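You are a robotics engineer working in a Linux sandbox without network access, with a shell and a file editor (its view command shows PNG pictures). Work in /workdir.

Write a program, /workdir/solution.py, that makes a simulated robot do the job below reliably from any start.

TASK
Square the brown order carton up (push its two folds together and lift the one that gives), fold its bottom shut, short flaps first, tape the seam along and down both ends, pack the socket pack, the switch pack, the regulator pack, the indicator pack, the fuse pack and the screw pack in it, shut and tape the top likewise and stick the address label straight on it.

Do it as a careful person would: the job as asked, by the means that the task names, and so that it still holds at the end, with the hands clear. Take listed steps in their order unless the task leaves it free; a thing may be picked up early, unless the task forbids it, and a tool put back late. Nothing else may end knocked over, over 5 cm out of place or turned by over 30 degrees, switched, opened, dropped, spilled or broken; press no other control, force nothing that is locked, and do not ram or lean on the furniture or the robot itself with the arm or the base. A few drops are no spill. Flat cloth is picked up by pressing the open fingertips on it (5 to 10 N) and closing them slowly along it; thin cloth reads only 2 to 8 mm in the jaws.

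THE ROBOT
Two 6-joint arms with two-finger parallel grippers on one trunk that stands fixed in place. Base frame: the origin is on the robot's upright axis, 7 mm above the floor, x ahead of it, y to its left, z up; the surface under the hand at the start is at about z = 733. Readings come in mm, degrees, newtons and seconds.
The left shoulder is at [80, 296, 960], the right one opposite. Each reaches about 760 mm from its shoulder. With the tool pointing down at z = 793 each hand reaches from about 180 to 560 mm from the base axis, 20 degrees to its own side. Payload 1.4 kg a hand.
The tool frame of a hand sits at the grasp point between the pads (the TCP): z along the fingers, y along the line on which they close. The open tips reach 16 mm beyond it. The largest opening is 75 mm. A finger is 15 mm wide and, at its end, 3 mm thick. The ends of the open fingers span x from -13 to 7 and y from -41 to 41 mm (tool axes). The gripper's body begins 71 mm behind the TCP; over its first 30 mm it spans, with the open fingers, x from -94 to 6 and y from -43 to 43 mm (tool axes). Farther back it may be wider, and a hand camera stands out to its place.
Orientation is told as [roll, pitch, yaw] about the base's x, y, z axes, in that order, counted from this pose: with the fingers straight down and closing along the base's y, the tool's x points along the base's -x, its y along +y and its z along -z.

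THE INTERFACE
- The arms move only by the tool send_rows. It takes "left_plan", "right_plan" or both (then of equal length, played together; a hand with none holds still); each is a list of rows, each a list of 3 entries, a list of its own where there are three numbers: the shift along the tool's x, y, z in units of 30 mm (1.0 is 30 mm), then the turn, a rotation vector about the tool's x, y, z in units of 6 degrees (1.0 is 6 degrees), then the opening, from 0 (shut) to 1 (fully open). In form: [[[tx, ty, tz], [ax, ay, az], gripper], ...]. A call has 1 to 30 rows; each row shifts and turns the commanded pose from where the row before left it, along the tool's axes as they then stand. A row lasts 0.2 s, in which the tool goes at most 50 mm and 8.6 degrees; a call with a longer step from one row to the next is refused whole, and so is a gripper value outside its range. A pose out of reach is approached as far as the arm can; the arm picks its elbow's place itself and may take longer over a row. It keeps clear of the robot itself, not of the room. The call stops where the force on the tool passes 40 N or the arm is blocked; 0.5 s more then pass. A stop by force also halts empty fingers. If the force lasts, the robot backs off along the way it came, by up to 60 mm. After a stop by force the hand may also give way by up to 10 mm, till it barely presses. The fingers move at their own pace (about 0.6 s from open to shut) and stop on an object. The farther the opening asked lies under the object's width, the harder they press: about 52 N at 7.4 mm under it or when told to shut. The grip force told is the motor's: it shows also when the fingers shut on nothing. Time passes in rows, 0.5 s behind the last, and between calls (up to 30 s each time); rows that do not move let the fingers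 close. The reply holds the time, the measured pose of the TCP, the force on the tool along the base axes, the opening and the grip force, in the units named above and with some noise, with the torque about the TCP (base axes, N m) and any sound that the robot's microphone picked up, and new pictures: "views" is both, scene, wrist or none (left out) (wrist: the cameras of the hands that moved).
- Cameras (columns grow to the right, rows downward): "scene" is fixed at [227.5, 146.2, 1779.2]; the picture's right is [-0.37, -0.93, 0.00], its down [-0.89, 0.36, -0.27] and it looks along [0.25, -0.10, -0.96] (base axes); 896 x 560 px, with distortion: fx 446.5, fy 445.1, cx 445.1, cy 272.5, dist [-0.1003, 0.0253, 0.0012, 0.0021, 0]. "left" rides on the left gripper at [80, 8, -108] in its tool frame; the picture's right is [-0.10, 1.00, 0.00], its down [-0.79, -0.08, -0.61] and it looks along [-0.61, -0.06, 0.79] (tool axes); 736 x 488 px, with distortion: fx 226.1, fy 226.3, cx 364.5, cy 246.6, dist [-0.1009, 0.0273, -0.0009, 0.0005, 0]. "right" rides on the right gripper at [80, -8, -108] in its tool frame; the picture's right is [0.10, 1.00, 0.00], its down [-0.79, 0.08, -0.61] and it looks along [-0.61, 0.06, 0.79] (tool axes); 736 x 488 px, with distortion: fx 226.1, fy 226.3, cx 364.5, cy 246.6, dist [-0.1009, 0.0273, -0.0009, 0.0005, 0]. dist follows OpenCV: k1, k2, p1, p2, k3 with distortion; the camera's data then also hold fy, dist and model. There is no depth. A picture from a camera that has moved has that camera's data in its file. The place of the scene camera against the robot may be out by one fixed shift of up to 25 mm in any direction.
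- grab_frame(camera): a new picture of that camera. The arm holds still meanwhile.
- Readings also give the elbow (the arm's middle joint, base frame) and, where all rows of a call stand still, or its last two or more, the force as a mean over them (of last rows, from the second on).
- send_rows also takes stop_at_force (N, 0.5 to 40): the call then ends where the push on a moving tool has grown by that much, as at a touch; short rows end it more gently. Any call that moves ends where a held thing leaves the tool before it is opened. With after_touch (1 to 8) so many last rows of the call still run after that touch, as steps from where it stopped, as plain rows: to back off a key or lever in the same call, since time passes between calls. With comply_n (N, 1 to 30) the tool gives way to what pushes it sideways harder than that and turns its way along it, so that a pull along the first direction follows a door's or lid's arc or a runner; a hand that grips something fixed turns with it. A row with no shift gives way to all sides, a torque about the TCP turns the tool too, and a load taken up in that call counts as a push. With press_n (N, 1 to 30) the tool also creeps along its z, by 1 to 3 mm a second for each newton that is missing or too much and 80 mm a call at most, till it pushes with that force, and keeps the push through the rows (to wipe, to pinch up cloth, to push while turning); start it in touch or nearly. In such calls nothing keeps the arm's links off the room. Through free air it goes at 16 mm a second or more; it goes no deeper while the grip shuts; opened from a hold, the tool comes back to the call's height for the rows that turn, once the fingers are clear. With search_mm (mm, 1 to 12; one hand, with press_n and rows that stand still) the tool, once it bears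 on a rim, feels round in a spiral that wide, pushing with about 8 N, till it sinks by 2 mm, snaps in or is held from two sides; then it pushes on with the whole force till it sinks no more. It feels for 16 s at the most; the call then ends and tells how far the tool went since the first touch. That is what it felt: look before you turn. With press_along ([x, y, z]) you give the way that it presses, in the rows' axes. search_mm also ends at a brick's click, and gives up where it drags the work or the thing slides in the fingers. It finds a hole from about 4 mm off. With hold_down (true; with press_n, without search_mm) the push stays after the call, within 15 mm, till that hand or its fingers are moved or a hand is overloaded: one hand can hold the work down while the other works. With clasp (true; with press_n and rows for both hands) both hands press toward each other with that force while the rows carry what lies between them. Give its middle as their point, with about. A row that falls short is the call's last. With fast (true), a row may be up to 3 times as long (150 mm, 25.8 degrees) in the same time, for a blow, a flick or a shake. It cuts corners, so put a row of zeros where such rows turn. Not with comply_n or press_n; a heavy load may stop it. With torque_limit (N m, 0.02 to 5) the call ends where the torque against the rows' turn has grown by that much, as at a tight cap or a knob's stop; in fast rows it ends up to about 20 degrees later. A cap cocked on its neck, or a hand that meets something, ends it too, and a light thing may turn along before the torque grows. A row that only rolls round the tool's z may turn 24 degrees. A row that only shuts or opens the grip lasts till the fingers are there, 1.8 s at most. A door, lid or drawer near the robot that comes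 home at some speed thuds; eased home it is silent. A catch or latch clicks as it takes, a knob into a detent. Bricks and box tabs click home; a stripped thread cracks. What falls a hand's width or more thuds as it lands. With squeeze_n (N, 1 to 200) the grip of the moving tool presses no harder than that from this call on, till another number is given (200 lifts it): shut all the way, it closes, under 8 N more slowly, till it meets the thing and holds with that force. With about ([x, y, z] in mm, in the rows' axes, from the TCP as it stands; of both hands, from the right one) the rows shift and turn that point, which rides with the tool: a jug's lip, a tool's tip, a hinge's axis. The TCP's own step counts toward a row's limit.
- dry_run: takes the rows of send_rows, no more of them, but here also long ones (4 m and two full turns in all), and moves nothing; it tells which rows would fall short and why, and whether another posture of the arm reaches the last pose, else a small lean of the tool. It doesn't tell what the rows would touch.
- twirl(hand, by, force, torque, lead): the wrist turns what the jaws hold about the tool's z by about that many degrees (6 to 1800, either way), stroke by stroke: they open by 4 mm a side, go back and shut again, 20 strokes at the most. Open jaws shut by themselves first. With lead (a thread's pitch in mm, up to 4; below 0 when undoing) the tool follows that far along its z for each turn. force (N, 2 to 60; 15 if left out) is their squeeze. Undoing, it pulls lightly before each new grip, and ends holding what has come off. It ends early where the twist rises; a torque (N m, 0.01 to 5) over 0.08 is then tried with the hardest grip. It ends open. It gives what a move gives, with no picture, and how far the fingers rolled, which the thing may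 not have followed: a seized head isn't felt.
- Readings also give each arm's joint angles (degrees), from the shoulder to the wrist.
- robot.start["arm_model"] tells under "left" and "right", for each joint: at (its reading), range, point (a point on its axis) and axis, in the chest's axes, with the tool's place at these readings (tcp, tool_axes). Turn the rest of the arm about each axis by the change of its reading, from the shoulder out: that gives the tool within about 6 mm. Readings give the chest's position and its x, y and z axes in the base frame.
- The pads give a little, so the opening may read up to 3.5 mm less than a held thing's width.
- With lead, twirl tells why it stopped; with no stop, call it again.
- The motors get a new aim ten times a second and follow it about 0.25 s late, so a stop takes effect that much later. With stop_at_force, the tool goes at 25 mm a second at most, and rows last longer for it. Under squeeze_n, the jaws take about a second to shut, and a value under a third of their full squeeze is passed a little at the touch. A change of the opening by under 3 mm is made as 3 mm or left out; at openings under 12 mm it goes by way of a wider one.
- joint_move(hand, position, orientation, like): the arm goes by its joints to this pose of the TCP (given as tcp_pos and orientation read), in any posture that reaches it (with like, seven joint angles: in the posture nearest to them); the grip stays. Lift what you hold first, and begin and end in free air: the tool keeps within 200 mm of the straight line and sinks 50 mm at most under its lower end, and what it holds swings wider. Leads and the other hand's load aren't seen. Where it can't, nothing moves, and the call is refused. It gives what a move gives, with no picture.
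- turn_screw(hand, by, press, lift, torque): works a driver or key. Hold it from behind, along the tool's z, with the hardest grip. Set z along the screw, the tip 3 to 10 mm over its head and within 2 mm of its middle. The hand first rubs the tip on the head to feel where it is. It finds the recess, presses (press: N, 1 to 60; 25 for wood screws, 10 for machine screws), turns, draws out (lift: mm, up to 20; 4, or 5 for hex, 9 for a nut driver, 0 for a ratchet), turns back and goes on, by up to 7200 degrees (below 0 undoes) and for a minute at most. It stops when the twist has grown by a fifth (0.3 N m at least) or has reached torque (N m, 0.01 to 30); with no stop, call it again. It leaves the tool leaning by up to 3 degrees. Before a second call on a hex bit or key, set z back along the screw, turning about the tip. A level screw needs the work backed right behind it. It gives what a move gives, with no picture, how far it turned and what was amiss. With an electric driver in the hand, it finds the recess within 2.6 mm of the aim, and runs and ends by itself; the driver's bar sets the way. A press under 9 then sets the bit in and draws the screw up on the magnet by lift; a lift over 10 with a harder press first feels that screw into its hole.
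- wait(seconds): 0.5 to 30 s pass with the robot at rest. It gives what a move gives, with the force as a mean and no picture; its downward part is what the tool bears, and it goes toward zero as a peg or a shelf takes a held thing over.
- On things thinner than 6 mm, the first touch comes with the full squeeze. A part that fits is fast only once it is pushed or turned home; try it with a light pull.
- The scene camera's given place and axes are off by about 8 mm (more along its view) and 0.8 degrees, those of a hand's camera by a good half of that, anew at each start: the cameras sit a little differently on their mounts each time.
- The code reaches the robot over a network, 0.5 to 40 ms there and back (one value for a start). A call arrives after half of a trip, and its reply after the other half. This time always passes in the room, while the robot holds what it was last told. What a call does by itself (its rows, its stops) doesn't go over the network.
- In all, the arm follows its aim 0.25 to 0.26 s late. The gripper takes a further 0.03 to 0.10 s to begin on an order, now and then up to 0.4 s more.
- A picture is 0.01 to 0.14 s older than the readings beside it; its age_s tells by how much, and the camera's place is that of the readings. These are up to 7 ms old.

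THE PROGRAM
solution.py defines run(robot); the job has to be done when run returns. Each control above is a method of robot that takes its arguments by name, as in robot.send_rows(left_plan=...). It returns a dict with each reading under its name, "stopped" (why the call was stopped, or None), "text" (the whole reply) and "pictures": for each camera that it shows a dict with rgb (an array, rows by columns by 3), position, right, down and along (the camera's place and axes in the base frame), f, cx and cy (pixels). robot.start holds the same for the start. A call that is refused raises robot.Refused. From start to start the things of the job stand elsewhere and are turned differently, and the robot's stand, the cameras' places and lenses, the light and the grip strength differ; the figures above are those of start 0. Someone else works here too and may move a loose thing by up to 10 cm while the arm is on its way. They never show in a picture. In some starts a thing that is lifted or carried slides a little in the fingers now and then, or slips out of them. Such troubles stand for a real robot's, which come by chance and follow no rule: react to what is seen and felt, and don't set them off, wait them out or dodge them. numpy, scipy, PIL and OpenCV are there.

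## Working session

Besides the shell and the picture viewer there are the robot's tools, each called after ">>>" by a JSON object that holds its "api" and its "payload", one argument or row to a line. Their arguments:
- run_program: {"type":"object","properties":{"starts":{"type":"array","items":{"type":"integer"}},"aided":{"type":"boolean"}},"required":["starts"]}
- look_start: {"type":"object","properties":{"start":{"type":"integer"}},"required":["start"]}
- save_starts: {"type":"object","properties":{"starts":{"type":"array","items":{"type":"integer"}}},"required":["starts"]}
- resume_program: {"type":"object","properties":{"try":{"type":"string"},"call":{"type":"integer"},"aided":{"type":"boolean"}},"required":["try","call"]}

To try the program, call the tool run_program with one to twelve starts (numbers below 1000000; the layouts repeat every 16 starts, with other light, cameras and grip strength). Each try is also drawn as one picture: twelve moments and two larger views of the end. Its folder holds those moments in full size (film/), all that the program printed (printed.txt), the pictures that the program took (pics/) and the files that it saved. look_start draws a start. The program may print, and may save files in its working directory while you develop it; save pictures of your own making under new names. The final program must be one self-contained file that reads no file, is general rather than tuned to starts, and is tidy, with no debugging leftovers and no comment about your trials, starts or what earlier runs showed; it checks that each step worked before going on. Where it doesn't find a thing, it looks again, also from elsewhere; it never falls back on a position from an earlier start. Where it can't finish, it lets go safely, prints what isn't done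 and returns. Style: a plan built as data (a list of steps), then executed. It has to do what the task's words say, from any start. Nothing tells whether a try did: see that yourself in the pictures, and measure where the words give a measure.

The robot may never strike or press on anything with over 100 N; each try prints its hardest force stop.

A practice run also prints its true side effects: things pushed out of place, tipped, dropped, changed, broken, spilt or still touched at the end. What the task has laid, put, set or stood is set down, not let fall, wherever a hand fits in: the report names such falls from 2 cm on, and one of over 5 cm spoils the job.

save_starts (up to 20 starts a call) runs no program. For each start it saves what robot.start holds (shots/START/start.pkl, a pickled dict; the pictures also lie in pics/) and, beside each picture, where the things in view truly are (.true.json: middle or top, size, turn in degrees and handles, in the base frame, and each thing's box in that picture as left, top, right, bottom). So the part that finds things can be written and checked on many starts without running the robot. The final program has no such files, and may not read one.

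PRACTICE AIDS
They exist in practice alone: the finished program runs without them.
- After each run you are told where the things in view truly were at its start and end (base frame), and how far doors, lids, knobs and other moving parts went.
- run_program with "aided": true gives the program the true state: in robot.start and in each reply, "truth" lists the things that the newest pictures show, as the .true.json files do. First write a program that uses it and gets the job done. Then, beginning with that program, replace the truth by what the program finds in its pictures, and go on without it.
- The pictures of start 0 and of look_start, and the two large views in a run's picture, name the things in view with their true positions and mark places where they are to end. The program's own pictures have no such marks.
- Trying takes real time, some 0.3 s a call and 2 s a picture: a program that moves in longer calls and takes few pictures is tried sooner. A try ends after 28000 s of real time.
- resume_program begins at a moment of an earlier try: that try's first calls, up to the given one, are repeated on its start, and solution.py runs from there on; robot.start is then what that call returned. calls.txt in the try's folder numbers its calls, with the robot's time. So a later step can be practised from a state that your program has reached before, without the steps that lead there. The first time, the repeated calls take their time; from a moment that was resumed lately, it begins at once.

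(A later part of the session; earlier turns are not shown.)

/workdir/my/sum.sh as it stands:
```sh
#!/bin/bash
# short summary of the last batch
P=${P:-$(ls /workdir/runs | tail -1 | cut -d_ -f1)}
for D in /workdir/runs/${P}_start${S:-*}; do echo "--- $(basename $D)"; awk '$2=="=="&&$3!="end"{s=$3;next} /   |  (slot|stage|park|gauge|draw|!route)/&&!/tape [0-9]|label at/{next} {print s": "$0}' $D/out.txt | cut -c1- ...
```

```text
truly, at the start (base frame, mm): brown order carton middle [449.0, 106.0, 746.0], turned -86.0 degrees; socket pack middle [414.0, 280.0, 766.0], turned -98.0 degrees; brown order carton inside top [402.0, 102.0, 822.0], turned -86.0 degrees; switch pack middle [490.0, 369.0, 766.0], turned -117.0 degrees; regulator pack middle [629.0, 290.0, 765.0], turned -155.0 degrees; indicator pack middle [432.0, 571.0, 758.0], turned -173.0 degrees; fuse pack middle [601.0, 383.0, 760.0], turned -119.0 degrees; screw pack middle [749.0, 438.0, 759.0], turned 49.0 degrees; address label middle [509.0, -388.0, 819.0], turned -107.0 degrees; brown order carton back bottom flap middle [369.0, -50.0, 755.0], turned to 0.0 degrees (shut 90.0, open 0.0); brown order carton front bottom flap middle [358.0, 99.0, 746.0], turned to 0.0 degrees (shut 90.0, open 0.0); brown order carton left bottom flap middle [359.0, 134.0, 752.0], turned to 0.0 degrees (shut 90.0, open 0.0); brown order carton back wall middle [460.0, -44.0, 755.0], turned to 178.0 degrees (shut 90.0, open 0.0); brown order carton left wall middle [447.0, 141.0, 752.0], turned to 2.0 degrees (shut 90.0, open 0.0); brown order carton back top flap middle [551.0, -37.0, 755.0], turned to 0.0 degrees (shut 90.0, open 0.0); brown order carton front top flap middle [540.0, 113.0, 746.0], turned to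 0.0 degrees (shut 90.0, open 0.0)
truly, at the end (base frame, mm): brown order carton middle [510.0, 2.0, 799.0], turned -90.0 degrees; address label middle [461.0, 2.0, 854.0], turned 1.0 degrees; label feeder middle [534.0, -395.0, 781.0], turned -107.0 degrees; brown order carton left top flap middle [433.0, 74.0, 847.0], turned to 91.4 degrees (shut 90.0, open 0.0); brown order carton left wall middle [432.0, 112.0, 799.0], turned to 89.4 degrees (shut 90.0, open 0.0); brown order carton right top flap middle [433.0, -73.0, 848.0], turned to 89.9 degrees (shut 90.0, open 0.0); brown order carton right wall middle [434.0, -111.0, 799.0], turned to 89.4 degrees (shut 90.0, open 0.0); red tape gun middle [576.0, -209.0, 773.0], turned 1.0 degrees; brown order carton back top flap middle [394.0, 0.0, 852.0], turned to 90.2 degrees (shut 90.0, open 0.0); brown order carton front top flap middle [472.0, 2.0, 852.0], turned to 90.1 degrees (shut 90.0, open 0.0); brown order carton back wall middle [356.0, -1.0, 799.0], turned to 90.6 degrees (shut 90.0, open 0.0)
truly, parts that move: brown order carton back bottom flap turns from 90 (shut) to 0 (open) degrees: 0 at the start, 0 to 90.3 on the way, 90 at the end; brown order carton front bottom flap turns from 90 (shut) to 0 (open) degrees: 0 at the start, 0 to 90.4 on the way, 90 at the end; brown order carton left bottom flap turns from 90 (shut) to 0 (open) degrees: 0 at the start, 0 to 151.9 on the way, 89.7 at the end; brown order carton back wall turns from 90 (shut) to 0 (open) degrees: 178 at the start, 45 to 178 on the way, 90.6 at the end; brown order carton left wall turns from 90 (shut) to 0 (open) degrees: 2 at the start, 2 to 135 on the way, 89.4 at the end; brown order carton back top flap turns from 90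 (shut) to 0 (open) degrees: 0 at the start, -1.4 to 90.4 on the way, 90.2 at the end; brown order carton front top flap turns from 90 (shut) to 0 (open) degrees: 0 at the start, 0 to 90.4 on the way, 90.1 at the end; brown order carton left top flap turns from 90 (shut) to 0 (open) degrees: 0 at the start, -0.8 to 151.1 on the way, 91.4 at the end

start 34: the program ran to its end; ended at 1361 s after 599 calls; force stops 0; side effects: none; picture: runs/083_start34/film.png
truly, at the start (base frame, mm): brown order carton middle [424.0, 123.0, 752.0], turned -97.0 degrees; socket pack middle [487.0, 476.0, 772.0], turned 13.0 degrees; brown order carton inside top [378.0, 129.0, 828.0], turned -97.0 degrees; switch pack middle [324.0, 330.0, 772.0], turned -52.0 degrees; regulator pack middle [586.0, 477.0, 771.0], turned 158.0 degrees; indicator pack middle [660.0, 334.0, 764.0], turned 102.0 degrees; fuse pack middle [452.0, 341.0, 766.0], turned -84.0 degrees; screw pack middle [613.0, 162.0, 765.0], turned -1.0 degrees; address label middle [439.0, -387.0, 825.0], turned -97.0 degrees; brown order carton back bottom flap middle [316.0, -15.0, 761.0], turned to 0.0 degrees (shut 90.0, open 0.0); brown order carton back wall middle [407.0, -26.0, 761.0], turned to 178.0 degrees (shut 90.0, open 0.0); brown order carton front bottom flap middle [334.0, 134.0, 752.0], turned to 0.0 degrees (shut 90.0, open 0.0); brown order carton left bottom flap middle [342.0, 168.0, 758.0], turned to 0.0 degrees (shut 90.0, open 0.0); brown order carton back top flap middle [497.0, -37.0, 761.0], turned to 0.0 degrees (shut 90.0, open 0.0); brown order carton left wall middle [429.0, 158.0, 758.0], turned to 2.0 degrees (shut 90.0, open 0.0); red tape gun middle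 [386.0, -230.0, 779.0], turned -7.0 degrees
truly, at the end (base frame, mm): brown order carton middle [483.0, -1.0, 805.0], turned -95.0 degrees; address label middle [432.0, 9.0, 860.0], turned -5.0 degrees; label feeder middle [464.0, -390.0, 787.0], turned -97.0 degrees; red tape gun middle [384.0, -225.0, 779.0], turned -7.0 degrees; brown order carton left top flap middle [414.0, 75.0, 854.0], turned to 90.5 degrees (shut 90.0, open 0.0); brown order carton left wall middle [416.0, 113.0, 805.0], turned to 87.4 degrees (shut 90.0, open 0.0); brown order carton right top flap middle [399.0, -71.0, 852.0], turned to 93.0 degrees (shut 90.0, open 0.0); brown order carton right wall middle [397.0, -109.0, 805.0], turned to 87.4 degrees (shut 90.0, open 0.0); brown order carton back top flap middle [368.0, 2.0, 858.0], turned to 90.3 degrees (shut 90.0, open 0.0); brown order carton front top flap middle [445.0, 2.0, 858.0], turned to 90.2 degrees (shut 90.0, open 0.0); brown order carton back wall middle [330.0, 5.0, 805.0], turned to 92.6 degrees (shut 90.0, open 0.0)
truly, parts that move: brown order carton back bottom flap turns from 90 (shut) to 0 (open) degrees: 0 at the start, 0 to 90.3 on the way, 90 at the end; brown order carton back wall turns from 90 (shut) to 0 (open) degrees: 178 at the start, 45 to 178 on the way, 92.6 at the end; brown order carton front bottom flap turns from 90 (shut) to 0 (open) degrees: 0 at the start, 0 to 90.4 on the way, 90 at the end; brown order carton left bottom flap turns from 90 (shut) to 0 (open) degrees: 0 at the start, 0 to 150.6 on the way, 89.7 at the end; brown order carton back top flap turns from 90 (shut) to 0 (open) degrees: 0 at the start, 0 to 90.4 on the way, 90.3 at the end; brown order carton left wall turns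 from 90 (shut) to 0 (open) degrees: 2 at the start, 2 to 135 on the way, 87.4 at the end; brown order carton left top flap turns from 90 (shut) to 0 (open) degrees: 0 at the start, -1.5 to 149.5 on the way, 90.5 at the end; brown order carton front top flap turns from 90 (shut) to 0 (open) degrees: 0 at the start, -0.1 to 90.4 on the way, 90.2 at the end

start 41: the program ran to its end; ended at 1523 s after 685 calls; force stops 0; side effects: none; picture: runs/083_start41/film.png
truly, at the start (base frame, mm): brown order carton middle [393.0, 2.0, 735.0], turned -93.0 degrees; socket pack middle [305.0, 208.0, 755.0], turned -88.0 degrees; brown order carton inside top [346.0, 5.0, 811.0], turned -93.0 degrees; switch pack middle [317.0, 401.0, 755.0], turned 124.0 degrees; regulator pack middle [598.0, 79.0, 754.0], turned 57.0 degrees; indicator pack middle [490.0, 281.0, 747.0], turned 145.0 degrees; fuse pack middle [420.0, 174.0, 749.0], turned -61.0 degrees; screw pack middle [608.0, 161.0, 748.0], turned -24.0 degrees; address label middle [438.0, -506.0, 808.0], turned -93.0 degrees; brown order carton back bottom flap middle [293.0, -142.0, 744.0], turned to 0.0 degrees (shut 90.0, open 0.0); brown order carton back wall middle [384.0, -148.0, 744.0], turned to 178.0 degrees (shut 90.0, open 0.0); brown order carton front bottom flap middle [302.0, 7.0, 735.0], turned to 0.0 degrees (shut 90.0, open 0.0); brown order carton left bottom flap middle [308.0, 42.0, 741.0], turned to 0.0 degrees (shut 90.0, open 0.0); brown order carton left wall middle [395.0, 37.0, 741.0], turned to 2.0 degrees (shut 90.0, open 0.0); brown order carton back top flap middle [475.0, -153.0, 744.0], turned to 0.0 degrees (shut 90.0, open 0.0); brown order carton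 left top flap middle [482.0, 32.0, 741.0], turned to 0.0 degrees (shut 90.0, open 0.0)
truly, at the end (base frame, mm): brown order carton middle [492.0, 2.0, 788.0], turned -91.0 degrees; address label middle [443.0, 3.0, 843.0], turned -1.0 degrees; red tape gun middle [377.0, -352.0, 762.0], turned -3.0 degrees; label feeder middle [464.0, -508.0, 770.0], turned -93.0 degrees; brown order carton left top flap middle [416.0, 76.0, 837.0], turned to 89.9 degrees (shut 90.0, open 0.0); brown order carton left wall middle [417.0, 114.0, 788.0], turned to 89.7 degrees (shut 90.0, open 0.0); brown order carton right top flap middle [414.0, -71.0, 837.0], turned to 89.9 degrees (shut 90.0, open 0.0); brown order carton right wall middle [414.0, -109.0, 788.0], turned to 89.7 degrees (shut 90.0, open 0.0); brown order carton back top flap middle [377.0, 3.0, 841.0], turned to 90.1 degrees (shut 90.0, open 0.0); brown order carton front top flap middle [454.0, 2.0, 841.0], turned to 90.2 degrees (shut 90.0, open 0.0); brown order carton back wall middle [338.0, 3.0, 788.0], turned to 90.3 degrees (shut 90.0, open 0.0)
truly, parts that move: brown order carton back bottom flap turns from 90 (shut) to 0 (open) degrees: 0 at the start, 0 to 90.4 on the way, 90 at the end; brown order carton back wall turns from 90 (shut) to 0 (open) degrees: 178 at the start, 45 to 178 on the way, 90.3 at the end; brown order carton front bottom flap turns from 90 (shut) to 0 (open) degrees: 0 at the start, 0 to 90.4 on the way, 90 at the end; brown order carton left bottom flap turns from 90 (shut) to 0 (open) degrees: 0 at the start, 0 to 150.9 on the way, 89.7 at the end; brown order carton left wall turns from 90 (shut) to 0 (open) degrees: 2 at the start, 2 to 135 on the way, 89.7 at the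 end; brown order carton back top flap turns from 90 (shut) to 0 (open) degrees: 0 at the start, 0 to 90.3 on the way, 90.1 at the end; brown order carton left top flap turns from 90 (shut) to 0 (open) degrees: 0 at the start, -1.4 to 133.5 on the way, 89.9 at the end; brown order carton front top flap turns from 90 (shut) to 0 (open) degrees: 0 at the start, 0 to 90.3 on the way, 90.2 at the end

start 42: the program ran to its end; ended at 1532 s after 702 calls; force stops 0; side effects: none; picture: runs/083_start42/film.png
truly, at the start (base frame, mm): brown order carton middle [489.0, 69.0, 736.0], turned -88.0 degrees; socket pack middle [602.0, 272.0, 756.0], turned 158.0 degrees; brown order carton inside top [442.0, 67.0, 813.0], turned -88.0 degrees; switch pack middle [410.0, 289.0, 756.0], turned -162.0 degrees; regulator pack middle [705.0, 265.0, 755.0], turned -99.0 degrees; indicator pack middle [496.0, 355.0, 748.0], turned 168.0 degrees; fuse pack middle [696.0, 123.0, 750.0], turned -18.0 degrees; screw pack middle [704.0, 338.0, 749.0], turned 59.0 degrees; address label middle [525.0, -463.0, 810.0], turned -125.0 degrees; brown order carton back bottom flap middle [404.0, -84.0, 745.0], turned to 0.0 degrees (shut 90.0, open 0.0); brown order carton front bottom flap middle [397.0, 66.0, 736.0], turned to 0.0 degrees (shut 90.0, open 0.0); brown order carton back wall middle [495.0, -81.0, 745.0], turned to 178.0 degrees (shut 90.0, open 0.0); brown order carton left bottom flap middle [400.0, 101.0, 743.0], turned to 0.0 degrees (shut 90.0, open 0.0); brown order carton left wall middle [487.0, 104.0, 743.0], turned to 2.0 degrees (shut 90.0, open 0.0); brown order carton back top flap middle [586.0, -77.0, 745.0], turned to 0.0 degrees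 (shut 90.0, open 0.0); brown order carton left top flap middle [575.0, 108.0, 743.0], turned to 0.0 degrees (shut 90.0, open 0.0)
truly, at the end (base frame, mm): brown order carton middle [490.0, -5.0, 789.0], turned -95.0 degrees; address label middle [439.0, -5.0, 845.0], turned -5.0 degrees; label feeder middle [547.0, -478.0, 772.0], turned -125.0 degrees; brown order carton left top flap middle [421.0, 73.0, 838.0], turned to 91.2 degrees (shut 90.0, open 0.0); brown order carton left wall middle [423.0, 112.0, 789.0], turned to 88.8 degrees (shut 90.0, open 0.0); brown order carton right top flap middle [407.0, -73.0, 839.0], turned to 89.9 degrees (shut 90.0, open 0.0); brown order carton right wall middle [404.0, -111.0, 789.0], turned to 88.8 degrees (shut 90.0, open 0.0); red tape gun middle [591.0, -277.0, 763.0], turned 2.0 degrees; brown order carton back top flap middle [375.0, 2.0, 842.0], turned to 90.2 degrees (shut 90.0, open 0.0); brown order carton front top flap middle [452.0, -2.0, 843.0], turned to 90.1 degrees (shut 90.0, open 0.0); brown order carton back wall middle [337.0, 5.0, 789.0], turned to 91.2 degrees (shut 90.0, open 0.0)
truly, parts that move: brown order carton back bottom flap turns from 90 (shut) to 0 (open) degrees: 0 at the start, 0 to 90.4 on the way, 90 at the end; brown order carton front bottom flap turns from 90 (shut) to 0 (open) degrees: 0 at the start, 0 to 90.3 on the way, 90 at the end; brown order carton back wall turns from 90 (shut) to 0 (open) degrees: 178 at the start, 45 to 178 on the way, 91.2 at the end; brown order carton left bottom flap turns from 90 (shut) to 0 (open) degrees: 0 at the start, 0 to 149.4 on the way, 89.7 at the end; brown order carton left wall turns from 90 (shut) to 0 (open) degrees: 2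 at the start, 2 to 135 on the way, 88.8 at the end; brown order carton back top flap turns from 90 (shut) to 0 (open) degrees: 0 at the start, 0 to 90.4 on the way, 90.2 at the end; brown order carton left top flap turns from 90 (shut) to 0 (open) degrees: 0 at the start, -0.7 to 150.9 on the way, 91.2 at the end; brown order carton front top flap turns from 90 (shut) to 0 (open) degrees: 0 at the start, 0 to 90.4 on the way, 90.1 at the end

start 43: the program ran to its end; ended at 1441 s after 616 calls; force stops 0; side effects: none; picture: runs/083_start43/film.png
truly, at the start (base frame, mm): brown order carton middle [533.0, 242.0, 749.0], turned -89.0 degrees; socket pack middle [505.0, 566.0, 769.0], turned -94.0 degrees; brown order carton inside top [486.0, 242.0, 826.0], turned -89.0 degrees; switch pack middle [381.0, 609.0, 769.0], turned 8.0 degrees; regulator pack middle [670.0, 584.0, 768.0], turned 17.0 degrees; indicator pack middle [366.0, 398.0, 761.0], turned -156.0 degrees; fuse pack middle [399.0, 498.0, 763.0], turned 171.0 degrees; screw pack middle [717.0, 488.0, 762.0], turned -83.0 degrees; address label middle [726.0, -303.0, 823.0], turned -110.0 degrees; brown order carton right bottom flap middle [447.0, 56.0, 752.0], turned to -0.0 degrees (shut 90.0, open 0.0); brown order carton back bottom flap middle [443.0, 91.0, 758.0], turned to 0.0 degrees (shut 90.0, open 0.0); brown order carton left bottom flap middle [445.0, 277.0, 756.0], turned to 0.0 degrees (shut 90.0, open 0.0); brown order carton front bottom flap middle [442.0, 241.0, 749.0], turned to 0.0 degrees (shut 90.0, open 0.0); brown order carton back wall middle [534.0, 92.0, 758.0], turned to 178.0 degrees (shut 90.0, open 0.0); brown order carton left wall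 middle [533.0, 277.0, 756.0], turned to 2.0 degrees (shut 90.0, open 0.0); brown order carton back top flap middle [626.0, 93.0, 758.0], turned to 0.0 degrees (shut 90.0, open 0.0)
truly, at the end (base frame, mm): brown order carton middle [533.0, 88.0, 802.0], turned -91.0 degrees; address label middle [482.0, 84.0, 858.0], turned -1.0 degrees; brown order carton left top flap middle [458.0, 159.0, 851.0], turned to 90.5 degrees (shut 90.0, open 0.0); brown order carton left wall middle [457.0, 197.0, 802.0], turned to 87.4 degrees (shut 90.0, open 0.0); brown order carton back top flap middle [418.0, 82.0, 855.0], turned to 90.2 degrees (shut 90.0, open 0.0); brown order carton front top flap middle [495.0, 88.0, 855.0], turned to 90.3 degrees (shut 90.0, open 0.0); brown order carton back wall middle [379.0, 83.0, 802.0], turned to 92.6 degrees (shut 90.0, open 0.0); brown order carton right top flap middle [454.0, 12.0, 850.0], turned to 92.8 degrees (shut 90.0, open 0.0); brown order carton right wall middle [455.0, -27.0, 802.0], turned to 87.4 degrees (shut 90.0, open 0.0); red tape gun middle [614.0, -110.0, 776.0], turned 20.0 degrees; label feeder middle [750.0, -312.0, 785.0], turned -110.0 degrees
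truly, parts that move: brown order carton right bottom flap turns from 90 (shut) to 0 (open) degrees: -0 at the start, -0 to 153 on the way, 89.7 at the end; brown order carton back bottom flap turns from 90 (shut) to 0 (open) degrees: 0 at the start, 0 to 90.4 on the way, 90 at the end; brown order carton left bottom flap turns from 90 (shut) to 0 (open) degrees: 0 at the start, 0 to 153.7 on the way, 89.7 at the end; brown order carton front bottom flap turns from 90 (shut) to 0 (open) degrees: 0 at the start, 0 to 90.4 on the way, 90 at the end; brown order carton back wall turns from 90 (shut) to 0 (open) degrees: 178 at the start, 45 to 178 on the way, 92.6 at the end; brown order carton left wall turns from 90 (shut) to 0 (open) degrees: 2 at the start, 2 to 135 on the way, 87.4 at the end; brown order carton back top flap turns from 90 (shut) to 0 (open) degrees: 0 at the start, -0.2 to 90.4 on the way, 90.2 at the end; brown order carton left top flap turns from 90 (shut) to 0 (open) degrees: 0 at the start, -1.5 to 149.1 on the way, 90.5 at the end

start 45: the program ran to its end; ended at 1390 s after 593 calls; force stops 0; side effects: none; picture: runs/083_start45/film.png
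truly, at the start (base frame, mm): brown order carton middle [488.0, 120.0, 746.0], turned -68.0 degrees; socket pack middle [436.0, 344.0, 766.0], turned -138.0 degrees; brown order carton inside top [445.0, 102.0, 823.0], turned -68.0 degrees; switch pack middle [364.0, 438.0, 766.0], turned -46.0 degrees; regulator pack middle [443.0, 534.0, 765.0], turned 169.0 degrees; indicator pack middle [466.0, 441.0, 758.0], turned -59.0 degrees; fuse pack middle [709.0, 97.0, 760.0], turned 106.0 degrees; screw pack middle [559.0, 454.0, 759.0], turned 176.0 degrees; address label middle [536.0, -347.0, 819.0], turned -81.0 degrees; brown order carton front bottom flap middle [404.0, 86.0, 746.0], turned to 0.0 degrees (shut 90.0, open 0.0); brown order carton left bottom flap middle [394.0, 120.0, 752.0], turned to 0.0 degrees (shut 90.0, open 0.0); brown order carton back bottom flap middle [459.0, -53.0, 755.0], turned to 0.0 degrees (shut 90.0, open 0.0); brown order carton left wall middle [475.0, 152.0, 752.0], turned to 2.0 degrees (shut 90.0, open 0.0); brown order carton back wall middle [544.0, -20.0, 755.0], turned to 178.0 degrees (shut 90.0, open 0.0); brown order carton left top flap middle [557.0, 185.0, 752.0], turned to 0.0 degrees (shut 90.0, open 0.0); brown order carton front top flap middle [573.0, 154.0, 746.0], turned to 0.0 degrees (shut 90.0, open 0.0)
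truly, at the end (base frame, mm): brown order carton middle [501.0, 18.0, 799.0], turned -92.0 degrees; address label middle [452.0, 20.0, 854.0], turned -1.0 degrees; label feeder middle [561.0, -343.0, 782.0], turned -81.0 degrees; brown order carton left top flap middle [428.0, 91.0, 848.0], turned to 90.5 degrees (shut 90.0, open 0.0); brown order carton left wall middle [428.0, 129.0, 799.0], turned to 87.4 degrees (shut 90.0, open 0.0); brown order carton right top flap middle [421.0, -56.0, 848.0], turned to 91.1 degrees (shut 90.0, open 0.0); brown order carton right wall middle [421.0, -94.0, 799.0], turned to 87.4 degrees (shut 90.0, open 0.0); red tape gun middle [556.0, -177.0, 773.0], turned 3.0 degrees; brown order carton back top flap middle [386.0, 15.0, 852.0], turned to 90.2 degrees (shut 90.0, open 0.0); brown order carton front top flap middle [463.0, 19.0, 852.0], turned to 90.2 degrees (shut 90.0, open 0.0); brown order carton back wall middle [348.0, 17.0, 799.0], turned to 92.6 degrees (shut 90.0, open 0.0)
truly, parts that move: brown order carton front bottom flap turns from 90 (shut) to 0 (open) degrees: 0 at the start, 0 to 90.3 on the way, 90 at the end; brown order carton left bottom flap turns from 90 (shut) to 0 (open) degrees: 0 at the start, 0 to 149.4 on the way, 89.7 at the end; brown order carton back bottom flap turns from 90 (shut) to 0 (open) degrees: 0 at the start, 0 to 90.4 on the way, 90 at the end; brown order carton left wall turns from 90 (shut) to 0 (open) degrees: 2 at the start, 2 to 135 on the way, 87.4 at the end; brown order carton back wall turns from 90 (shut) to 0 (open) degrees: 178 at the start, 45 to 178 on the way, 92.6 at the end; brown order carton left top flap turns from 90 (shut) to 0 (open) degrees: 0 at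 the start, -1.5 to 149.5 on the way, 90.5 at the end; brown order carton front top flap turns from 90 (shut) to 0 (open) degrees: 0 at the start, -0.5 to 90.4 on the way, 90.2 at the end; brown order carton right bottom flap turns from 90 (shut) to 0 (open) degrees: -0 at the start, -0 to 152.6 on the way, 89.7 at the end

start 46: the program ran to its end; ended at 1277 s after 588 calls; force stops 0; side effects: do carton left top is still touched; do carton right top is still touched; picture: runs/083_start46/film.png
truly, at the start (base frame, mm): brown order carton middle [449.0, 106.0, 746.0], turned -86.0 degrees; socket pack middle [414.0, 280.0, 766.0], turned -98.0 degrees; brown order carton inside top [402.0, 102.0, 822.0], turned -86.0 degrees; switch pack middle [490.0, 369.0, 766.0], turned -117.0 degrees; regulator pack middle [628.0, 290.0, 765.0], turned -155.0 degrees; indicator pack middle [432.0, 571.0, 758.0], turned -173.0 degrees; fuse pack middle [601.0, 383.0, 760.0], turned -119.0 degrees; screw pack middle [749.0, 438.0, 759.0], turned 49.0 degrees; address label middle [509.0, -388.0, 819.0], turned -107.0 degrees; brown order carton back bottom flap middle [369.0, -50.0, 755.0], turned to 0.0 degrees (shut 90.0, open 0.0); brown order carton right bottom flap middle [376.0, -85.0, 748.0], turned to -0.0 degrees (shut 90.0, open 0.0); brown order carton front bottom flap middle [358.0, 99.0, 746.0], turned to 0.0 degrees (shut 90.0, open 0.0); brown order carton left bottom flap middle [359.0, 134.0, 752.0], turned to 0.0 degrees (shut 90.0, open 0.0); brown order carton back wall middle [460.0, -44.0, 755.0], turned to 178.0 degrees (shut 90.0, open 0.0); brown order carton right wall middle [463.0, -79.0, 748.0], turned to 2.0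 degrees (shut 90.0, open 0.0); brown order carton left wall middle [447.0, 141.0, 752.0], turned to 2.0 degrees (shut 90.0, open 0.0)
truly, at the end (base frame, mm): brown order carton middle [503.0, 19.0, 799.0], turned -88.0 degrees; indicator pack middle [395.0, -55.0, 765.0], turned -3.0 degrees; fuse pack middle [468.0, 13.0, 810.0], turned 89.0 degrees; screw pack middle [401.0, 11.0, 818.0], turned -178.0 degrees; address label middle [509.0, -388.0, 819.0], turned -107.0 degrees; brown order carton right top flap middle [428.0, -78.0, 816.0], turned to 147.2 degrees (shut 90.0, open 0.0); brown order carton left top flap middle [425.0, 91.0, 830.0], turned to 118.5 degrees (shut 90.0, open 0.0); brown order carton right wall middle [430.0, -99.0, 799.0], turned to 87.4 degrees (shut 90.0, open 0.0); brown order carton left wall middle [423.0, 125.0, 799.0], turned to 87.4 degrees (shut 90.0, open 0.0); brown order carton right bottom flap middle [427.0, -61.0, 749.0], turned to 89.7 degrees (shut 90.0, open 0.0); brown order carton left bottom flap middle [425.0, 87.0, 749.0], turned to 89.7 degrees (shut 90.0, open 0.0); brown order carton front top flap middle [503.0, 19.0, 890.0], turned to 0.3 degrees (shut 90.0, open 0.0); brown order carton back wall middle [349.0, 7.0, 799.0], turned to 92.6 degrees (shut 90.0, open 0.0); brown order carton back bottom flap middle [388.0, 9.0, 746.0], turned to 90.0 degrees (shut 90.0, open 0.0); brown order carton front bottom flap middle [465.0, 17.0, 746.0], turned to 90.0 degrees (shut 90.0, open 0.0); brown order carton back top flap middle [349.0, 7.0, 890.0], turned to -0.8 degrees (shut 90.0, open 0.0)
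truly, parts that move: brown order carton back bottom flap turns from 90 (shut) to 0 (open) degrees: 0 at the start, 0 to 90.4 on the way, 90 at the end; brown order carton right bottom flap turns from 90 (shut) to 0 (open) degrees: -0 at the start, -0 to 150.3 on the way, 89.7 at the end; brown order carton front bottom flap turns from 90 (shut) to 0 (open) degrees: 0 at the start, 0 to 90.4 on the way, 90 at the end; brown order carton left bottom flap turns from 90 (shut) to 0 (open) degrees: 0 at the start, 0 to 153 on the way, 89.7 at the end; brown order carton back wall turns from 90 (shut) to 0 (open) degrees: 178 at the start, 45 to 178 on the way, 92.6 at the end; brown order carton right wall turns from 90 (shut) to 0 (open) degrees: 2 at the start, 2 to 135 on the way, 87.4 at the end; brown order carton left wall turns from 90 (shut) to 0 (open) degrees: 2 at the start, 2 to 135 on the way, 87.4 at the end; brown order carton left top flap turns from 90 (shut) to 0 (open) degrees: 0 at the start, -1.3 to 118.5 on the way, 118.5 at the end

start 47: the program ran to its end; ended at 1217 s after 540 calls; force stops 0; side effects: do carton front top is still touched; picture: runs/083_start47/film.png
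truly, at the start (base frame, mm): brown order carton middle [382.0, 189.0, 744.0], turned -46.0 degrees; socket pack middle [372.0, 440.0, 764.0], turned -16.0 degrees; brown order carton inside top [348.0, 156.0, 821.0], turned -46.0 degrees; switch pack middle [262.0, 466.0, 764.0], turned 74.0 degrees; regulator pack middle [414.0, 578.0, 763.0], turned -13.0 degrees; indicator pack middle [479.0, 477.0, 756.0], turned 143.0 degrees; fuse pack middle [529.0, 336.0, 758.0], turned 17.0 degrees; screw pack middle [584.0, 464.0, 757.0], turned 50.0 degrees; address label middle [469.0, -323.0, 817.0], turned -95.0 degrees; brown order carton front bottom flap middle [317.0, 125.0, 744.0], turned to 0.0 degrees (shut 90.0, open 0.0); brown order carton left bottom flap middle [295.0, 153.0, 750.0], turned to 0.0 degrees (shut 90.0, open 0.0); brown order carton back bottom flap middle [421.0, 18.0, 753.0], turned to 0.0 degrees (shut 90.0, open 0.0); brown order carton left top flap middle [420.0, 275.0, 750.0], turned to 0.0 degrees (shut 90.0, open 0.0); brown order carton left wall middle [357.0, 214.0, 750.0], turned to 2.0 degrees (shut 90.0, open 0.0); brown order carton back wall middle [487.0, 82.0, 753.0], turned to 178.0 degrees (shut 90.0, open 0.0); brown order carton front top flap middle [447.0, 253.0, 744.0], turned to 0.0 degrees (shut 90.0, open 0.0)
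truly, at the end (base frame, mm): brown order carton middle [475.0, 71.0, 797.0], turned -29.0 degrees; brown order carton inside top [438.0, 4.0, 750.0], turned -29.0 degrees; switch pack middle [503.0, 5.0, 774.0], turned -34.0 degrees; regulator pack middle [418.0, -14.0, 769.0], turned -121.0 degrees; indicator pack middle [480.0, -56.0, 763.0], turned 55.0 degrees; fuse pack middle [466.0, 36.0, 803.0], turned -30.0 degrees; screw pack middle [416.0, -16.0, 805.0], turned -120.0 degrees; address label middle [469.0, -323.0, 817.0], turned -95.0 degrees; brown order carton front top flap middle [464.0, 50.0, 880.0], turned to 39.5 degrees (shut 90.0, open 0.0); brown order carton back top flap middle [406.0, -62.0, 888.0], turned to 5.7 degrees (shut 90.0, open 0.0); brown order carton left top flap middle [375.0, 39.0, 845.0], turned to 91.9 degrees (shut 90.0, open 0.0); brown order carton right top flap middle [504.0, -33.0, 850.0], turned to 84.5 degrees (shut 90.0, open 0.0); brown order carton back wall middle [404.0, -65.0, 797.0], turned to 91.2 degrees (shut 90.0, open 0.0); brown order carton left wall middle [341.0, 57.0, 797.0], turned to 88.8 degrees (shut 90.0, open 0.0); brown order carton right wall middle [537.0, -51.0, 797.0], turned to 88.8 degrees (shut 90.0, open 0.0); brown order carton front bottom flap middle [457.0, 38.0, 744.0], turned to 90.0 degrees (shut 90.0, open 0.0)
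truly, parts that move: brown order carton front bottom flap turns from 90 (shut) to 0 (open) degrees: 0 at the start, 0 to 90.4 on the way, 90 at the end; brown order carton left bottom flap turns from 90 (shut) to 0 (open) degrees: 0 at the start, 0 to 154.9 on the way, 89.7 at the end; brown order carton back bottom flap turns from 90 (shut) to 0 (open) degrees: 0 at the start, 0 to 90.4 on the way, 90 at the end; brown order carton left top flap turns from 90 (shut) to 0 (open) degrees: 0 at the start, -1.5 to 151.7 on the way, 91.9 at the end; brown order carton left wall turns from 90 (shut) to 0 (open) degrees: 2 at the start, 2 to 135 on the way, 88.8 at the end; brown order carton back wall turns from 90 (shut) to 0 (open) degrees: 178 at the start, 45 to 178 on the way, 91.2 at the end; brown order carton front top flap turns from 90 (shut) to 0 (open) degrees: 0 at the start, 0 to 75.3 on the way, 39.5 at the end; brown order carton back top flap turns from 90 (shut) to 0 (open) degrees: 0 at the start, 0 to 18.2 on the way, 5.7 at the end

start 48: the program ran to its end; ended at 1423 s after 613 calls; force stops 0; side effects: none; picture: runs/083_start48/film.png
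truly, at the start (base frame, mm): brown order carton middle [371.0, 14.0, 735.0], turned -99.0 degrees; socket pack middle [683.0, 281.0, 755.0], turned 1.0 degrees; brown order carton inside top [325.0, 21.0, 811.0], turned -99.0 degrees; switch pack middle [332.0, 279.0, 755.0], turned -162.0 degrees; regulator pack middle [335.0, 189.0, 754.0], turned -93.0 degrees; indicator pack middle [407.0, 377.0, 747.0], turned -108.0 degrees; fuse pack middle [540.0, 165.0, 749.0], turned 12.0 degrees; screw pack middle [500.0, 303.0, 748.0], turned -99.0 degrees; address label middle [388.0, -503.0, 808.0], turned -93.0 degrees; brown order carton back bottom flap middle [258.0, -120.0, 744.0], turned to 0.0 degrees (shut 90.0, open 0.0); brown order carton front bottom flap middle [281.0, 28.0, 735.0], turned to 0.0 degrees (shut 90.0, open 0.0); brown order carton left bottom flap middle [290.0, 62.0, 741.0], turned to 0.0 degrees (shut 90.0, open 0.0); brown order carton back wall middle [348.0, -134.0, 744.0], turned to 178.0 degrees (shut 90.0, open 0.0); brown order carton left wall middle [376.0, 48.0, 741.0], turned to 2.0 degrees (shut 90.0, open 0.0); brown order carton back top flap middle [438.0, -149.0, 744.0], turned to 0.0 degrees (shut 90.0, open 0.0); brown order carton front top flap middle [461.0, -1.0, 735.0], turned to 0.0 degrees (shut 90.0, open 0.0)
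truly, at the end (base frame, mm): brown order carton middle [503.0, -1.0, 788.0], turned -93.0 degrees; address label middle [455.0, 4.0, 843.0], turned -4.0 degrees; red tape gun middle [442.0, -308.0, 762.0], turned -18.0 degrees; label feeder middle [414.0, -505.0, 770.0], turned -93.0 degrees; brown order carton left top flap middle [432.0, 73.0, 837.0], turned to 90.7 degrees (shut 90.0, open 0.0); brown order carton left wall middle [432.0, 111.0, 788.0], turned to 87.4 degrees (shut 90.0, open 0.0); brown order carton right top flap middle [420.0, -74.0, 836.0], turned to 91.5 degrees (shut 90.0, open 0.0); brown order carton right wall middle [420.0, -112.0, 788.0], turned to 87.4 degrees (shut 90.0, open 0.0); brown order carton back top flap middle [387.0, -1.0, 841.0], turned to 90.2 degrees (shut 90.0, open 0.0); brown order carton front top flap middle [465.0, 1.0, 841.0], turned to 90.3 degrees (shut 90.0, open 0.0); brown order carton back wall middle [349.0, 1.0, 788.0], turned to 92.6 degrees (shut 90.0, open 0.0)
truly, parts that move: brown order carton back bottom flap turns from 90 (shut) to 0 (open) degrees: 0 at the start, 0 to 90.4 on the way, 90 at the end; brown order carton front bottom flap turns from 90 (shut) to 0 (open) degrees: 0 at the start, 0 to 90.3 on the way, 90 at the end; brown order carton left bottom flap turns from 90 (shut) to 0 (open) degrees: 0 at the start, 0 to 150.2 on the way, 89.7 at the end; brown order carton back wall turns from 90 (shut) to 0 (open) degrees: 178 at the start, 45 to 178 on the way, 92.6 at the end; brown order carton left wall turns from 90 (shut) to 0 (open) degrees: 2 at the start, 2 to 135 on the way, 87.4 at the end; brown order carton back top flap turns from 90 (shut) to 0 (open) degrees: 0 at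 the start, 0 to 90.4 on the way, 90.2 at the end; brown order carton front top flap turns from 90 (shut) to 0 (open) degrees: 0 at the start, -0.1 to 90.3 on the way, 90.3 at the end; brown order carton left top flap turns from 90 (shut) to 0 (open) degrees: 0 at the start, -1.5 to 149.9 on the way, 90.7 at the end
```

```bash
cd /workdir && N=22 bash my/sum.sh
```

```text
--- 083_start22
11: 253    tape 3 12 3 True
16: 319 pack the switch pack: stopped in row 4 (left hand): the held thing left the tool; the commanded pose is now the measured o
20: 381 pack the screw pack: stopped in row 5 (left hand): the held thing left the tool; the commanded pose is now the measured on
24: 479 fold the long top flaps: a flap does not give
25: 604    tape 3 12 3 True
28: 649    label at [-4 0] 0.0 [113 76] 0.8 1.6
29: 662    label at [-4 4] 0.7 [74 112] 0.9 1.6
30: 663 == end t1468 real 1663
--- 083_start26
11: 290    tape 3 12 3 True
15: 335 pack the socket pack: stopped in row 5 (left hand): the held thing left the tool; the commanded pose is now the measured o
25: 591    tape 3 12 3 True
27: 619 put the tape gun back: stopped in row 5 (right hand): the held thing left the tool; the commanded pose is now the measured
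28: 655    label at [-4 2] 0.0 [112 75] 0.8 1.7
29: 668    label at [-6 0] 0.0 [111 75] 1.0 1.8
30: 669 == end t1539 real 1684
--- 083_start29
11: 248    tape 3 12 3 True
16: 310 pack the switch pack: stopped in row 5 (left hand): the held thing left the tool; the commanded pose is now the measured o
17: 329 pack the regulator pack: stopped in row 5 (left hand): the held thing left the tool; the commanded pose is now the measure
24: 469 fold the long top flaps: a flap does not give
25: 594    tape 3 12 3 True
28: 642    label at [-2 1] 0.0 [75 111] 0.7 1.4
29: 655    label at [-4 0] 0.0 [113 75] 0.9 1.5
30: 656 == end t1472 real 1672
--- 083_start30
11: 285    tape 3 12 3 True
16: 351 pack the switch pack: stopped in row 3 (left hand): the held thing left the tool; the commanded pose is now the measured o
18: 401 pack the indicator pack: a pose was out of reach
24: 519 fold the long top flaps: a flap does not give
25: 645    tape 3 12 3 True
28: 694    label at [-2 4] 0.0 [113 77] 0.8 2.0
29: 707    label at [-4 2] 0.0 [113 75] 1.0 1.9
30: 708 == end t1589 real 1707
--- 083_start34
2: 44 move the packs aside: the fuse pack lies elsewhere now
11: 275    tape 3 12 3 True
25: 541    tape 3 12 3 True
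28: 585    label at [2 5] 0.0 [76 113] 0.8 2.1
29: 598    label at [-6 8] 0.0 [113 75] 0.9 2.1
30: 599 == end t1361 real 1539
--- 083_start41
11: 264    tape 3 11 3 True
16: 327 pack the switch pack: a pose was out of reach
24: 461 fold the long top flaps: a flap does not give
25: 532 tape the top seam: stopped in row 5 (right hand): the held thing left the tool; the commanded pose is now the measured one
25: 624    tape 3 12 3 True
28: 671    label at [-1 2] 0.0 [111 76] 0.8 1.7
29: 684    label at [-4 0] 0.0 [113 75] 1.0 1.9
30: 685 == end t1523 real 1695
--- 083_start42
11: 287    tape 3 12 3 True
24: 476 fold the long top flaps: a finger slid off its flap
25: 640    tape 3 12 3 True
28: 688    label at [-0 3] 0.0 [76 112] 0.8 1.9
29: 701    label at [-6 -2] 0.6 [75 112] 1.0 2.0
30: 702 == end t1532 real 1685
--- 083_start43
11: 262    tape 3 12 3 True
15: 302 pack the socket pack: the jaws closed to 0 mm on the socket pack
25: 555    tape 3 12 3 True
28: 602    label at [0 -1] 0.9 [76 112] 1.0 1.8
29: 615    label at [-6 -2] 0.0 [77 114] 1.0 1.8
30: 616 == end t1440 real 1580
--- 083_start45
11: 244    tape 3 12 3 True
16: 304 pack the switch pack: stopped in row 5 (left hand): the held thing left the tool; the commanded pose is now the measured o
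25: 531    tape 3 12 3 True
28: 579    label at [1 3] -0.9 [112 76] 0.7 1.6
29: 592    label at [-6 4] 0.0 [111 75] 0.8 1.7
30: 593 == end t1390 real 1565
--- 083_start46
4: 132 bring the packs within reach: the screw pack is out of reach
11: 330    tape 3 12 3 True
17: 411 pack the regulator pack: the carton lies elsewhere now
22: 507 fold the short top flaps: a flap does not give
22: 534 fold the short top flaps: a flap does not give
22: 561 fold the short top flaps: a flap does not give
22: 588 fold the short top flaps: a flap does not give
22: 588 FAILED
22: 588 == end t1277 real 1328
--- 083_start47
4: 68 bring the packs within reach: stopped in row 5 (left hand): the held thing left the tool; the commanded pose is now the meas
11: 258    tape 3 12 3 True
16: 319 pack the switch pack: stopped in row 5 (left hand): the held thing left the tool; the commanded pose is now the measured o
16: 341 pack the switch pack: a pose was out of reach
16: 343 pack the switch pack: stopped in row 3 (left hand): the held thing left the tool; the commanded pose is now the measured o
24: 483 fold the long top flaps: a finger slid off its flap
24: 510 fold the long top flaps: the left hand is held up
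24: 525 fold the long top flaps: the left hand is held up
24: 540 fold the long top flaps: the left hand is held up
24: 540 FAILED
24: 540 == end t1216 real 1310
--- 083_start48
11: 277    tape 3 12 3 True
25: 547    tape 3 12 2 True
28: 599    label at [-1 6] 0.0 [112 76] 0.8 1.8
29: 612    label at [-4 6] 0.0 [113 75] 1.1 2.2
30: 613 == end t1423 real 1611
```

```bash
cd /workdir && cat my/pk.py; python3 my/pk.py $(ls runs | grep ^083)
```

```text
from off import *
for r in sys.argv[1:]:
    T={}; seen={}
    for e in log(r)['shots']:
        c=e['truth'].get('brown order carton')
        if not c or 'job' not in e: continue
        W=loads(e['job']).world
        if W.stance!=UPRIGHT or W.carton.x[4]>50: continue
        x=tpose(e['truth'],W.carton); x[2]=wrap(x[2],180)
        for p in W.packs:
            t=e['truth'].get(p.name)
            if t and p not in W.things:
                v=vec(*((vec(*t['centre'])-x)@rot(EZ,x[2]))[:2],t['foot_top_z'][0]+W.gauge[3]-W.level,t['foot_top_z'][1]+W.gauge[3]-W.level,wrap(t['yaw']-x[2],180))
                seen.setdefault(p.name,[]).append(v)
    print(r,*['%s %s%s'%(n[:3],v[0],'' if abs(v[0]-v[-1])[:4].max()<3 else '->%s'%v[-1]) for n,v in seen.items()])
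083_start22 soc [44 22 3 52 -90]->[43 27 3 53 -89] swi [16 -42 7 57 -88]->[17 -51 7 57 -87] reg [-24 15 3 69 2]->[-24 1 3 45 2] ind [-44 -64 7 55 -88] fus [44 -6 40 84 89] scr [-25 1 45 86 1]
083_start26 soc [41 25 4 54 -89] swi [43 -31 4 54 -90] reg [-26 5 4 50 0] ind [-33 -64 8 36 0] fus [40 1 50 83 -88] scr [-26 -2 46 79 -1]
083_start29 soc [42 21 4 53 -86]->[42 26 4 53 87] swi [18 -48 7 57 -88]->[16 -29 4 59 -88] reg [-26 4 4 50 1]->[-30 24 4 51 12] ind [-33 -53 7 55 -88] fus [43 2 50 88 -89] scr [-25 -1 49 87 -1]
083_start30 soc [44 19 3 52 -90] swi [21 -42 7 57 -88]->[23 -51 7 57 -88] reg [-23 0 3 46 5] ind [-45 -68 7 55 -87] fus [41 0 46 82 -85] scr [-26 1 45 75 -1]
083_start34 soc [42 20 4 52 -87]->[44 23 4 52 -90] swi [41 -32 4 53 -89]->[44 -31 3 53 -90] reg [-23 0 4 49 -2] ind [-35 -64 7 35 1] fus [40 -0 50 82 -88] scr [-25 -8 45 78 -2]
083_start41 soc [44 23 4 53 -89]->[43 33 3 55 88] swi [30 -30 4 70 -90]->[37 -35 4 60 -88] reg [-36 10 4 50 0] ind [-30 -65 7 35 1] fus [45 0 50 88 -88]
083_start42 soc [44 22 4 53 -90] swi [43 -51 8 58 -88] reg [-26 7 4 50 -2] ind [-37 -60 8 36 -3] fus [45 -3 45 83 -90] scr [-21 -1 46 80 -1]
083_start43 soc [41 24 4 53 -90]->[43 29 4 54 -89] swi [43 -26 4 53 89] reg [-24 5 4 50 1] ind [-34 -63 8 36 1] fus [43 -2 50 83 -88] scr [-25 -5 45 79 0]
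083_start45 soc [44 27 4 54 -90] swi [43 -31 4 54 -89] reg [-24 4 4 50 -1] ind [-33 -63 7 35 1] fus [45 2 50 83 -89] scr [-21 -6 45 79 -1]
083_start46 soc [43 19 3 52 -90]->[41 29 6 52 82] swi [11 -29 4 53 86]->[13 -19 3 52 82] reg [-21 38 7 67 -1] ind [-33 -69 7 35 -5] fus [43 -3 50 83 87] scr [-25 -4 50 99 -1]
083_start47 soc [44 22 4 53 -90]->[44 26 4 54 -90] swi [32 -46 8 58 -88]->[37 -50 7 58 -88] reg [-23 8 4 50 -2] ind [-26 -63 7 36 -3] fus [45 -4 42 85 -88] scr [-25 8 46 80 -1]
083_start48 soc [44 25 4 53 -89] swi [44 -28 4 53 -90] reg [-24 5 4 50 -2] ind [-34 -62 7 35 1] fus [44 5 49 83 -88] scr [-21 4 46 79 -1]
```

```bash
cd /workdir/runs && for s in 22 29 30 45 47 41; do echo "--- $s"; awk '$2=="=="{s=$3} s==16' 083_start$s/trace.txt | cut -c1-200 | head -14; done
```

```text
--- 22
308 == 16 pack the switch pack t696 real 843
310    see switch [388 435 41] d [1 1 0] 0.69 err [1 1 0] 
313    took switch pack miss [-1 2 -4] width 60.7 held err [-0 -2 -3]
315    see carton [412 78 -1 92 0 0 0 -0] d [0 2 -1] 0.71 err [3 -3 -2] lw87
315    see switch [3 1 1] d [3 1 1] 0.34 held err [3 -1 -0] 
315   slot [54, 38, 6, 6, -1, -1] 24 [36 34 104 20 83 -65]
316    down [8 -17 15] held err [11 3 -6]
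319   >> ['stopped in row 4 (left hand): the held thing left the tool; the commanded pose is now the measured one']
319 pack the switch pack: stopped in row 4 (left hand): the held thing left the tool; the commanded pose is now the measured one
331    see carton [413 87 1 92 -0 0 0 -0] d [2 9 2] 0.75 err [1 -2 1] 
331    see tape [581 -311 -72] d [-5 -4 1] 0.63  
331    see label [442 -445 2] d [-0 -0 -0] 0.84 err [-0 -1 0] 
331    see switch [453 37 -93] d [0 0 0] 0.00 err [25 -11 -5] 
331    see regulator [543 457 18] d [-2 1 1] 0.80 err [0 2 0] 
--- 29
299 == 16 pack the switch pack t696 real 851
301    see switch [363 444 -46] d [-0 1 0] 0.69 err [-0 1 0] 
304    took switch pack miss [-1 -2 -5] width 60.9 held err [-2 1 -4]
306    see carton [411 75 -2 92 -0 0 0 -0] d [-1 -0 -1] 0.78 err [2 -4 -1] lw87
306    see switch [4 -0 1] d [4 -0 1] 0.44 held err [2 -0 -2] 
306   slot [55, 38, 4, 4, -3, -3] 24 [36 34 105 20 85 -54]
307    down [10 -20 15] held err [11 2 -6]
310   >> ['stopped in row 5 (left hand): the held thing left the tool; the commanded pose is now the measured one']
310 pack the switch pack: stopped in row 5 (left hand): the held thing left the tool; the commanded pose is now the measured one
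322    see carton [413 83 -1 92 0 0 0 0] d [2 8 0] 0.78 err [1 -2 -0] 
322    see tape [355 -343 -77] d [-5 -1 2] 0.62 err [1 -5 1] 
322    see label [539 -344 9] d [0 -1 -0] 0.79 err [-0 -3 0] 
322    see switch [622 -309 -10] d [168 -340 83] 0.14 err [194 -346 79] 
322    see regulator [442 540 -11] d [-0 0 -0] 0.78 err [-0 1 -1] 
--- 30
340 == 16 pack the switch pack t781 real 902
342    see switch [446 447 21] d [-1 -1 0] 0.67 err [0 1 0] 
345    took switch pack miss [-3 2 -3] width 60.8 held err [-1 -1 -2]
347    see carton [417 76 -2 92 -0 0 0 -0] d [-1 -1 -1] 0.75 err [2 -4 -2] lw88
347    see switch [4 -2 3] d [4 -2 3] 0.33 held err [3 -1 -2] 
347   slot [51, 41, 6, 6, -1, -1] 22 [35 34 103 21 83 -58]
348    down [9 -18 19] held err [12 2 -7]
351   >> ['stopped in row 3 (left hand): the held thing left the tool; the commanded pose is now the measured one']
351 pack the switch pack: stopped in row 3 (left hand): the held thing left the tool; the commanded pose is now the measured one
364    see carton [414 87 -1 92 -0 0 0 -0] d [-2 11 1] 0.75 err [0 -2 0] 
364    see tape [372 -370 -119] d [-3 -1 1] 0.65  
364    see label [509 -389 -17] d [0 -0 -0] 0.79 err [-0 -2 0] 
364    see switch [460 33 -93] d [0 0 0] 0.00 err [24 -14 -4] 
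364    see regulator [528 280 27] d [-44 -20 27] 0.63 err [1 2 1] 
--- 45
299 == 16 pack the switch pack t695 real 839
301    see switch [363 444 -46] d [-0 2 -0] 0.61 err [-0 1 -0] 
304   >> ['stopped in row 5 (left hand): the held thing left the tool; the commanded pose is now the measured one']
304 pack the switch pack: stopped in row 5 (left hand): the held thing left the tool; the commanded pose is now the measured one
316    see carton [410 76 0 92 0 0 0 0] d [-2 1 -0] 0.81 err [1 -3 -0] 
316    see tape [354 -352 -75] d [-9 -6 4] 0.60 err [1 -4 1] 
316    see label [540 -344 10] d [0 -1 -0] 0.78 err [-0 -3 0] 
316    see switch [356 446 -41] d [0 -3 5] 0.86 err [-1 -0 0] 
316    see regulator [441 540 -11] d [-0 1 -1] 0.72 err [-0 1 -1] 
316    see indicator [465 448 -58] d [0 0 0] 0.74 err [-0 2 1] 
316    see fuse [319 704 -32] d [-4 -3 1] 0.81 err [-1 1 2] 
316    see screw [557 460 -3] d [-0 0 -0] 0.86 err [-1 0 1] 
318    see switch [356 447 -41] d [0 1 0] 0.59 err [-1 1 0] 
321    took switch pack miss [-1 -1 0] width 60.8 held err [-3 1 -0]
--- 47
313 == 16 pack the switch pack t709 real 863
315    see switch [261 463 75] d [1 0 -0] 0.60 err [2 -1 1] 
318    took switch pack miss [1 0 -1] width 61.0 held err [-1 -4 -1]
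319   >> ['stopped in row 5 (left hand): the held thing left the tool; the commanded pose is now the measured one']
319 pack the switch pack: stopped in row 5 (left hand): the held thing left the tool; the commanded pose is now the measured one
331    see carton [410 76 -0 92 0 0 0 -0] d [-1 1 -1] 0.74 err [0 -1 -0] 
331    see tape [334 -307 -96] d [-0 -1 0] 0.69  
331    see label [466 -324 -5] d [-0 0 0] 0.76 err [-1 0 0] 
331    see switch [276 441 82] d [-68 9 35] 0.65 err [0 -1 -0] 
331    see regulator [410 576 -12] d [-0 -0 0] 0.80 err [-1 -0 1] 
331    see indicator [475 475 -37] d [-0 -0 -0] 0.80 err [-0 0 0] 
331    see fuse [395 677 -40] d [-1 -0 -0] 0.78 err [-0 -2 2] 
331    see screw [562 300 0] d [-8 2 0] 0.78 err [-2 0 0] 
333    see switch [278 441 82] d [2 -0 1] 0.61 err [2 -1 0] 
--- 41
317 == 16 pack the switch pack t727 real 870
319    see switch [321 398 -57] d [0 2 -0] 0.68 err [1 2 -0] 
322    took switch pack miss [1 -2 -1] width 60.9 held err [-1 2 -1]
324    see carton [418 73 -1 93 -0 0 0 -0] d [3 -0 -1] 0.71 err [3 -4 -2] lw88
324    see switch [2 -3 0] d [2 -3 0] 0.46 held err [2 -1 -3] 
324   slot [59, 41, 3, 3, -4, -4] 27 [36 32 108 13 84 -57]
325    down [2 -11 2] held err [13 1 -10]
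327   >> ["left hand out of reach, approached as far as the arm can: row 1 (row 1: the arm can't take that pose from this posture; short by 0.0 mm and 4.0 degree"]
327 pack the switch pack: a pose was out of reach
339    see carton [410 97 -1 93 0 0 0 -0] d [-8 25 -0] 0.75 err [2 -1 0] 
339    see tape [194 -639 2] d [-0 6 -1] 0.61  
339    see label [434 -513 -4] d [-0 0 0] 0.81 err [-0 -1 -1] 
339    see switch [492 -592 -94] d [41 -631 -1] 0.06 err [55 -660 -2] 
339    see regulator [456 457 21] d [-1 3 -0] 0.74 err [1 2 -1] 
```

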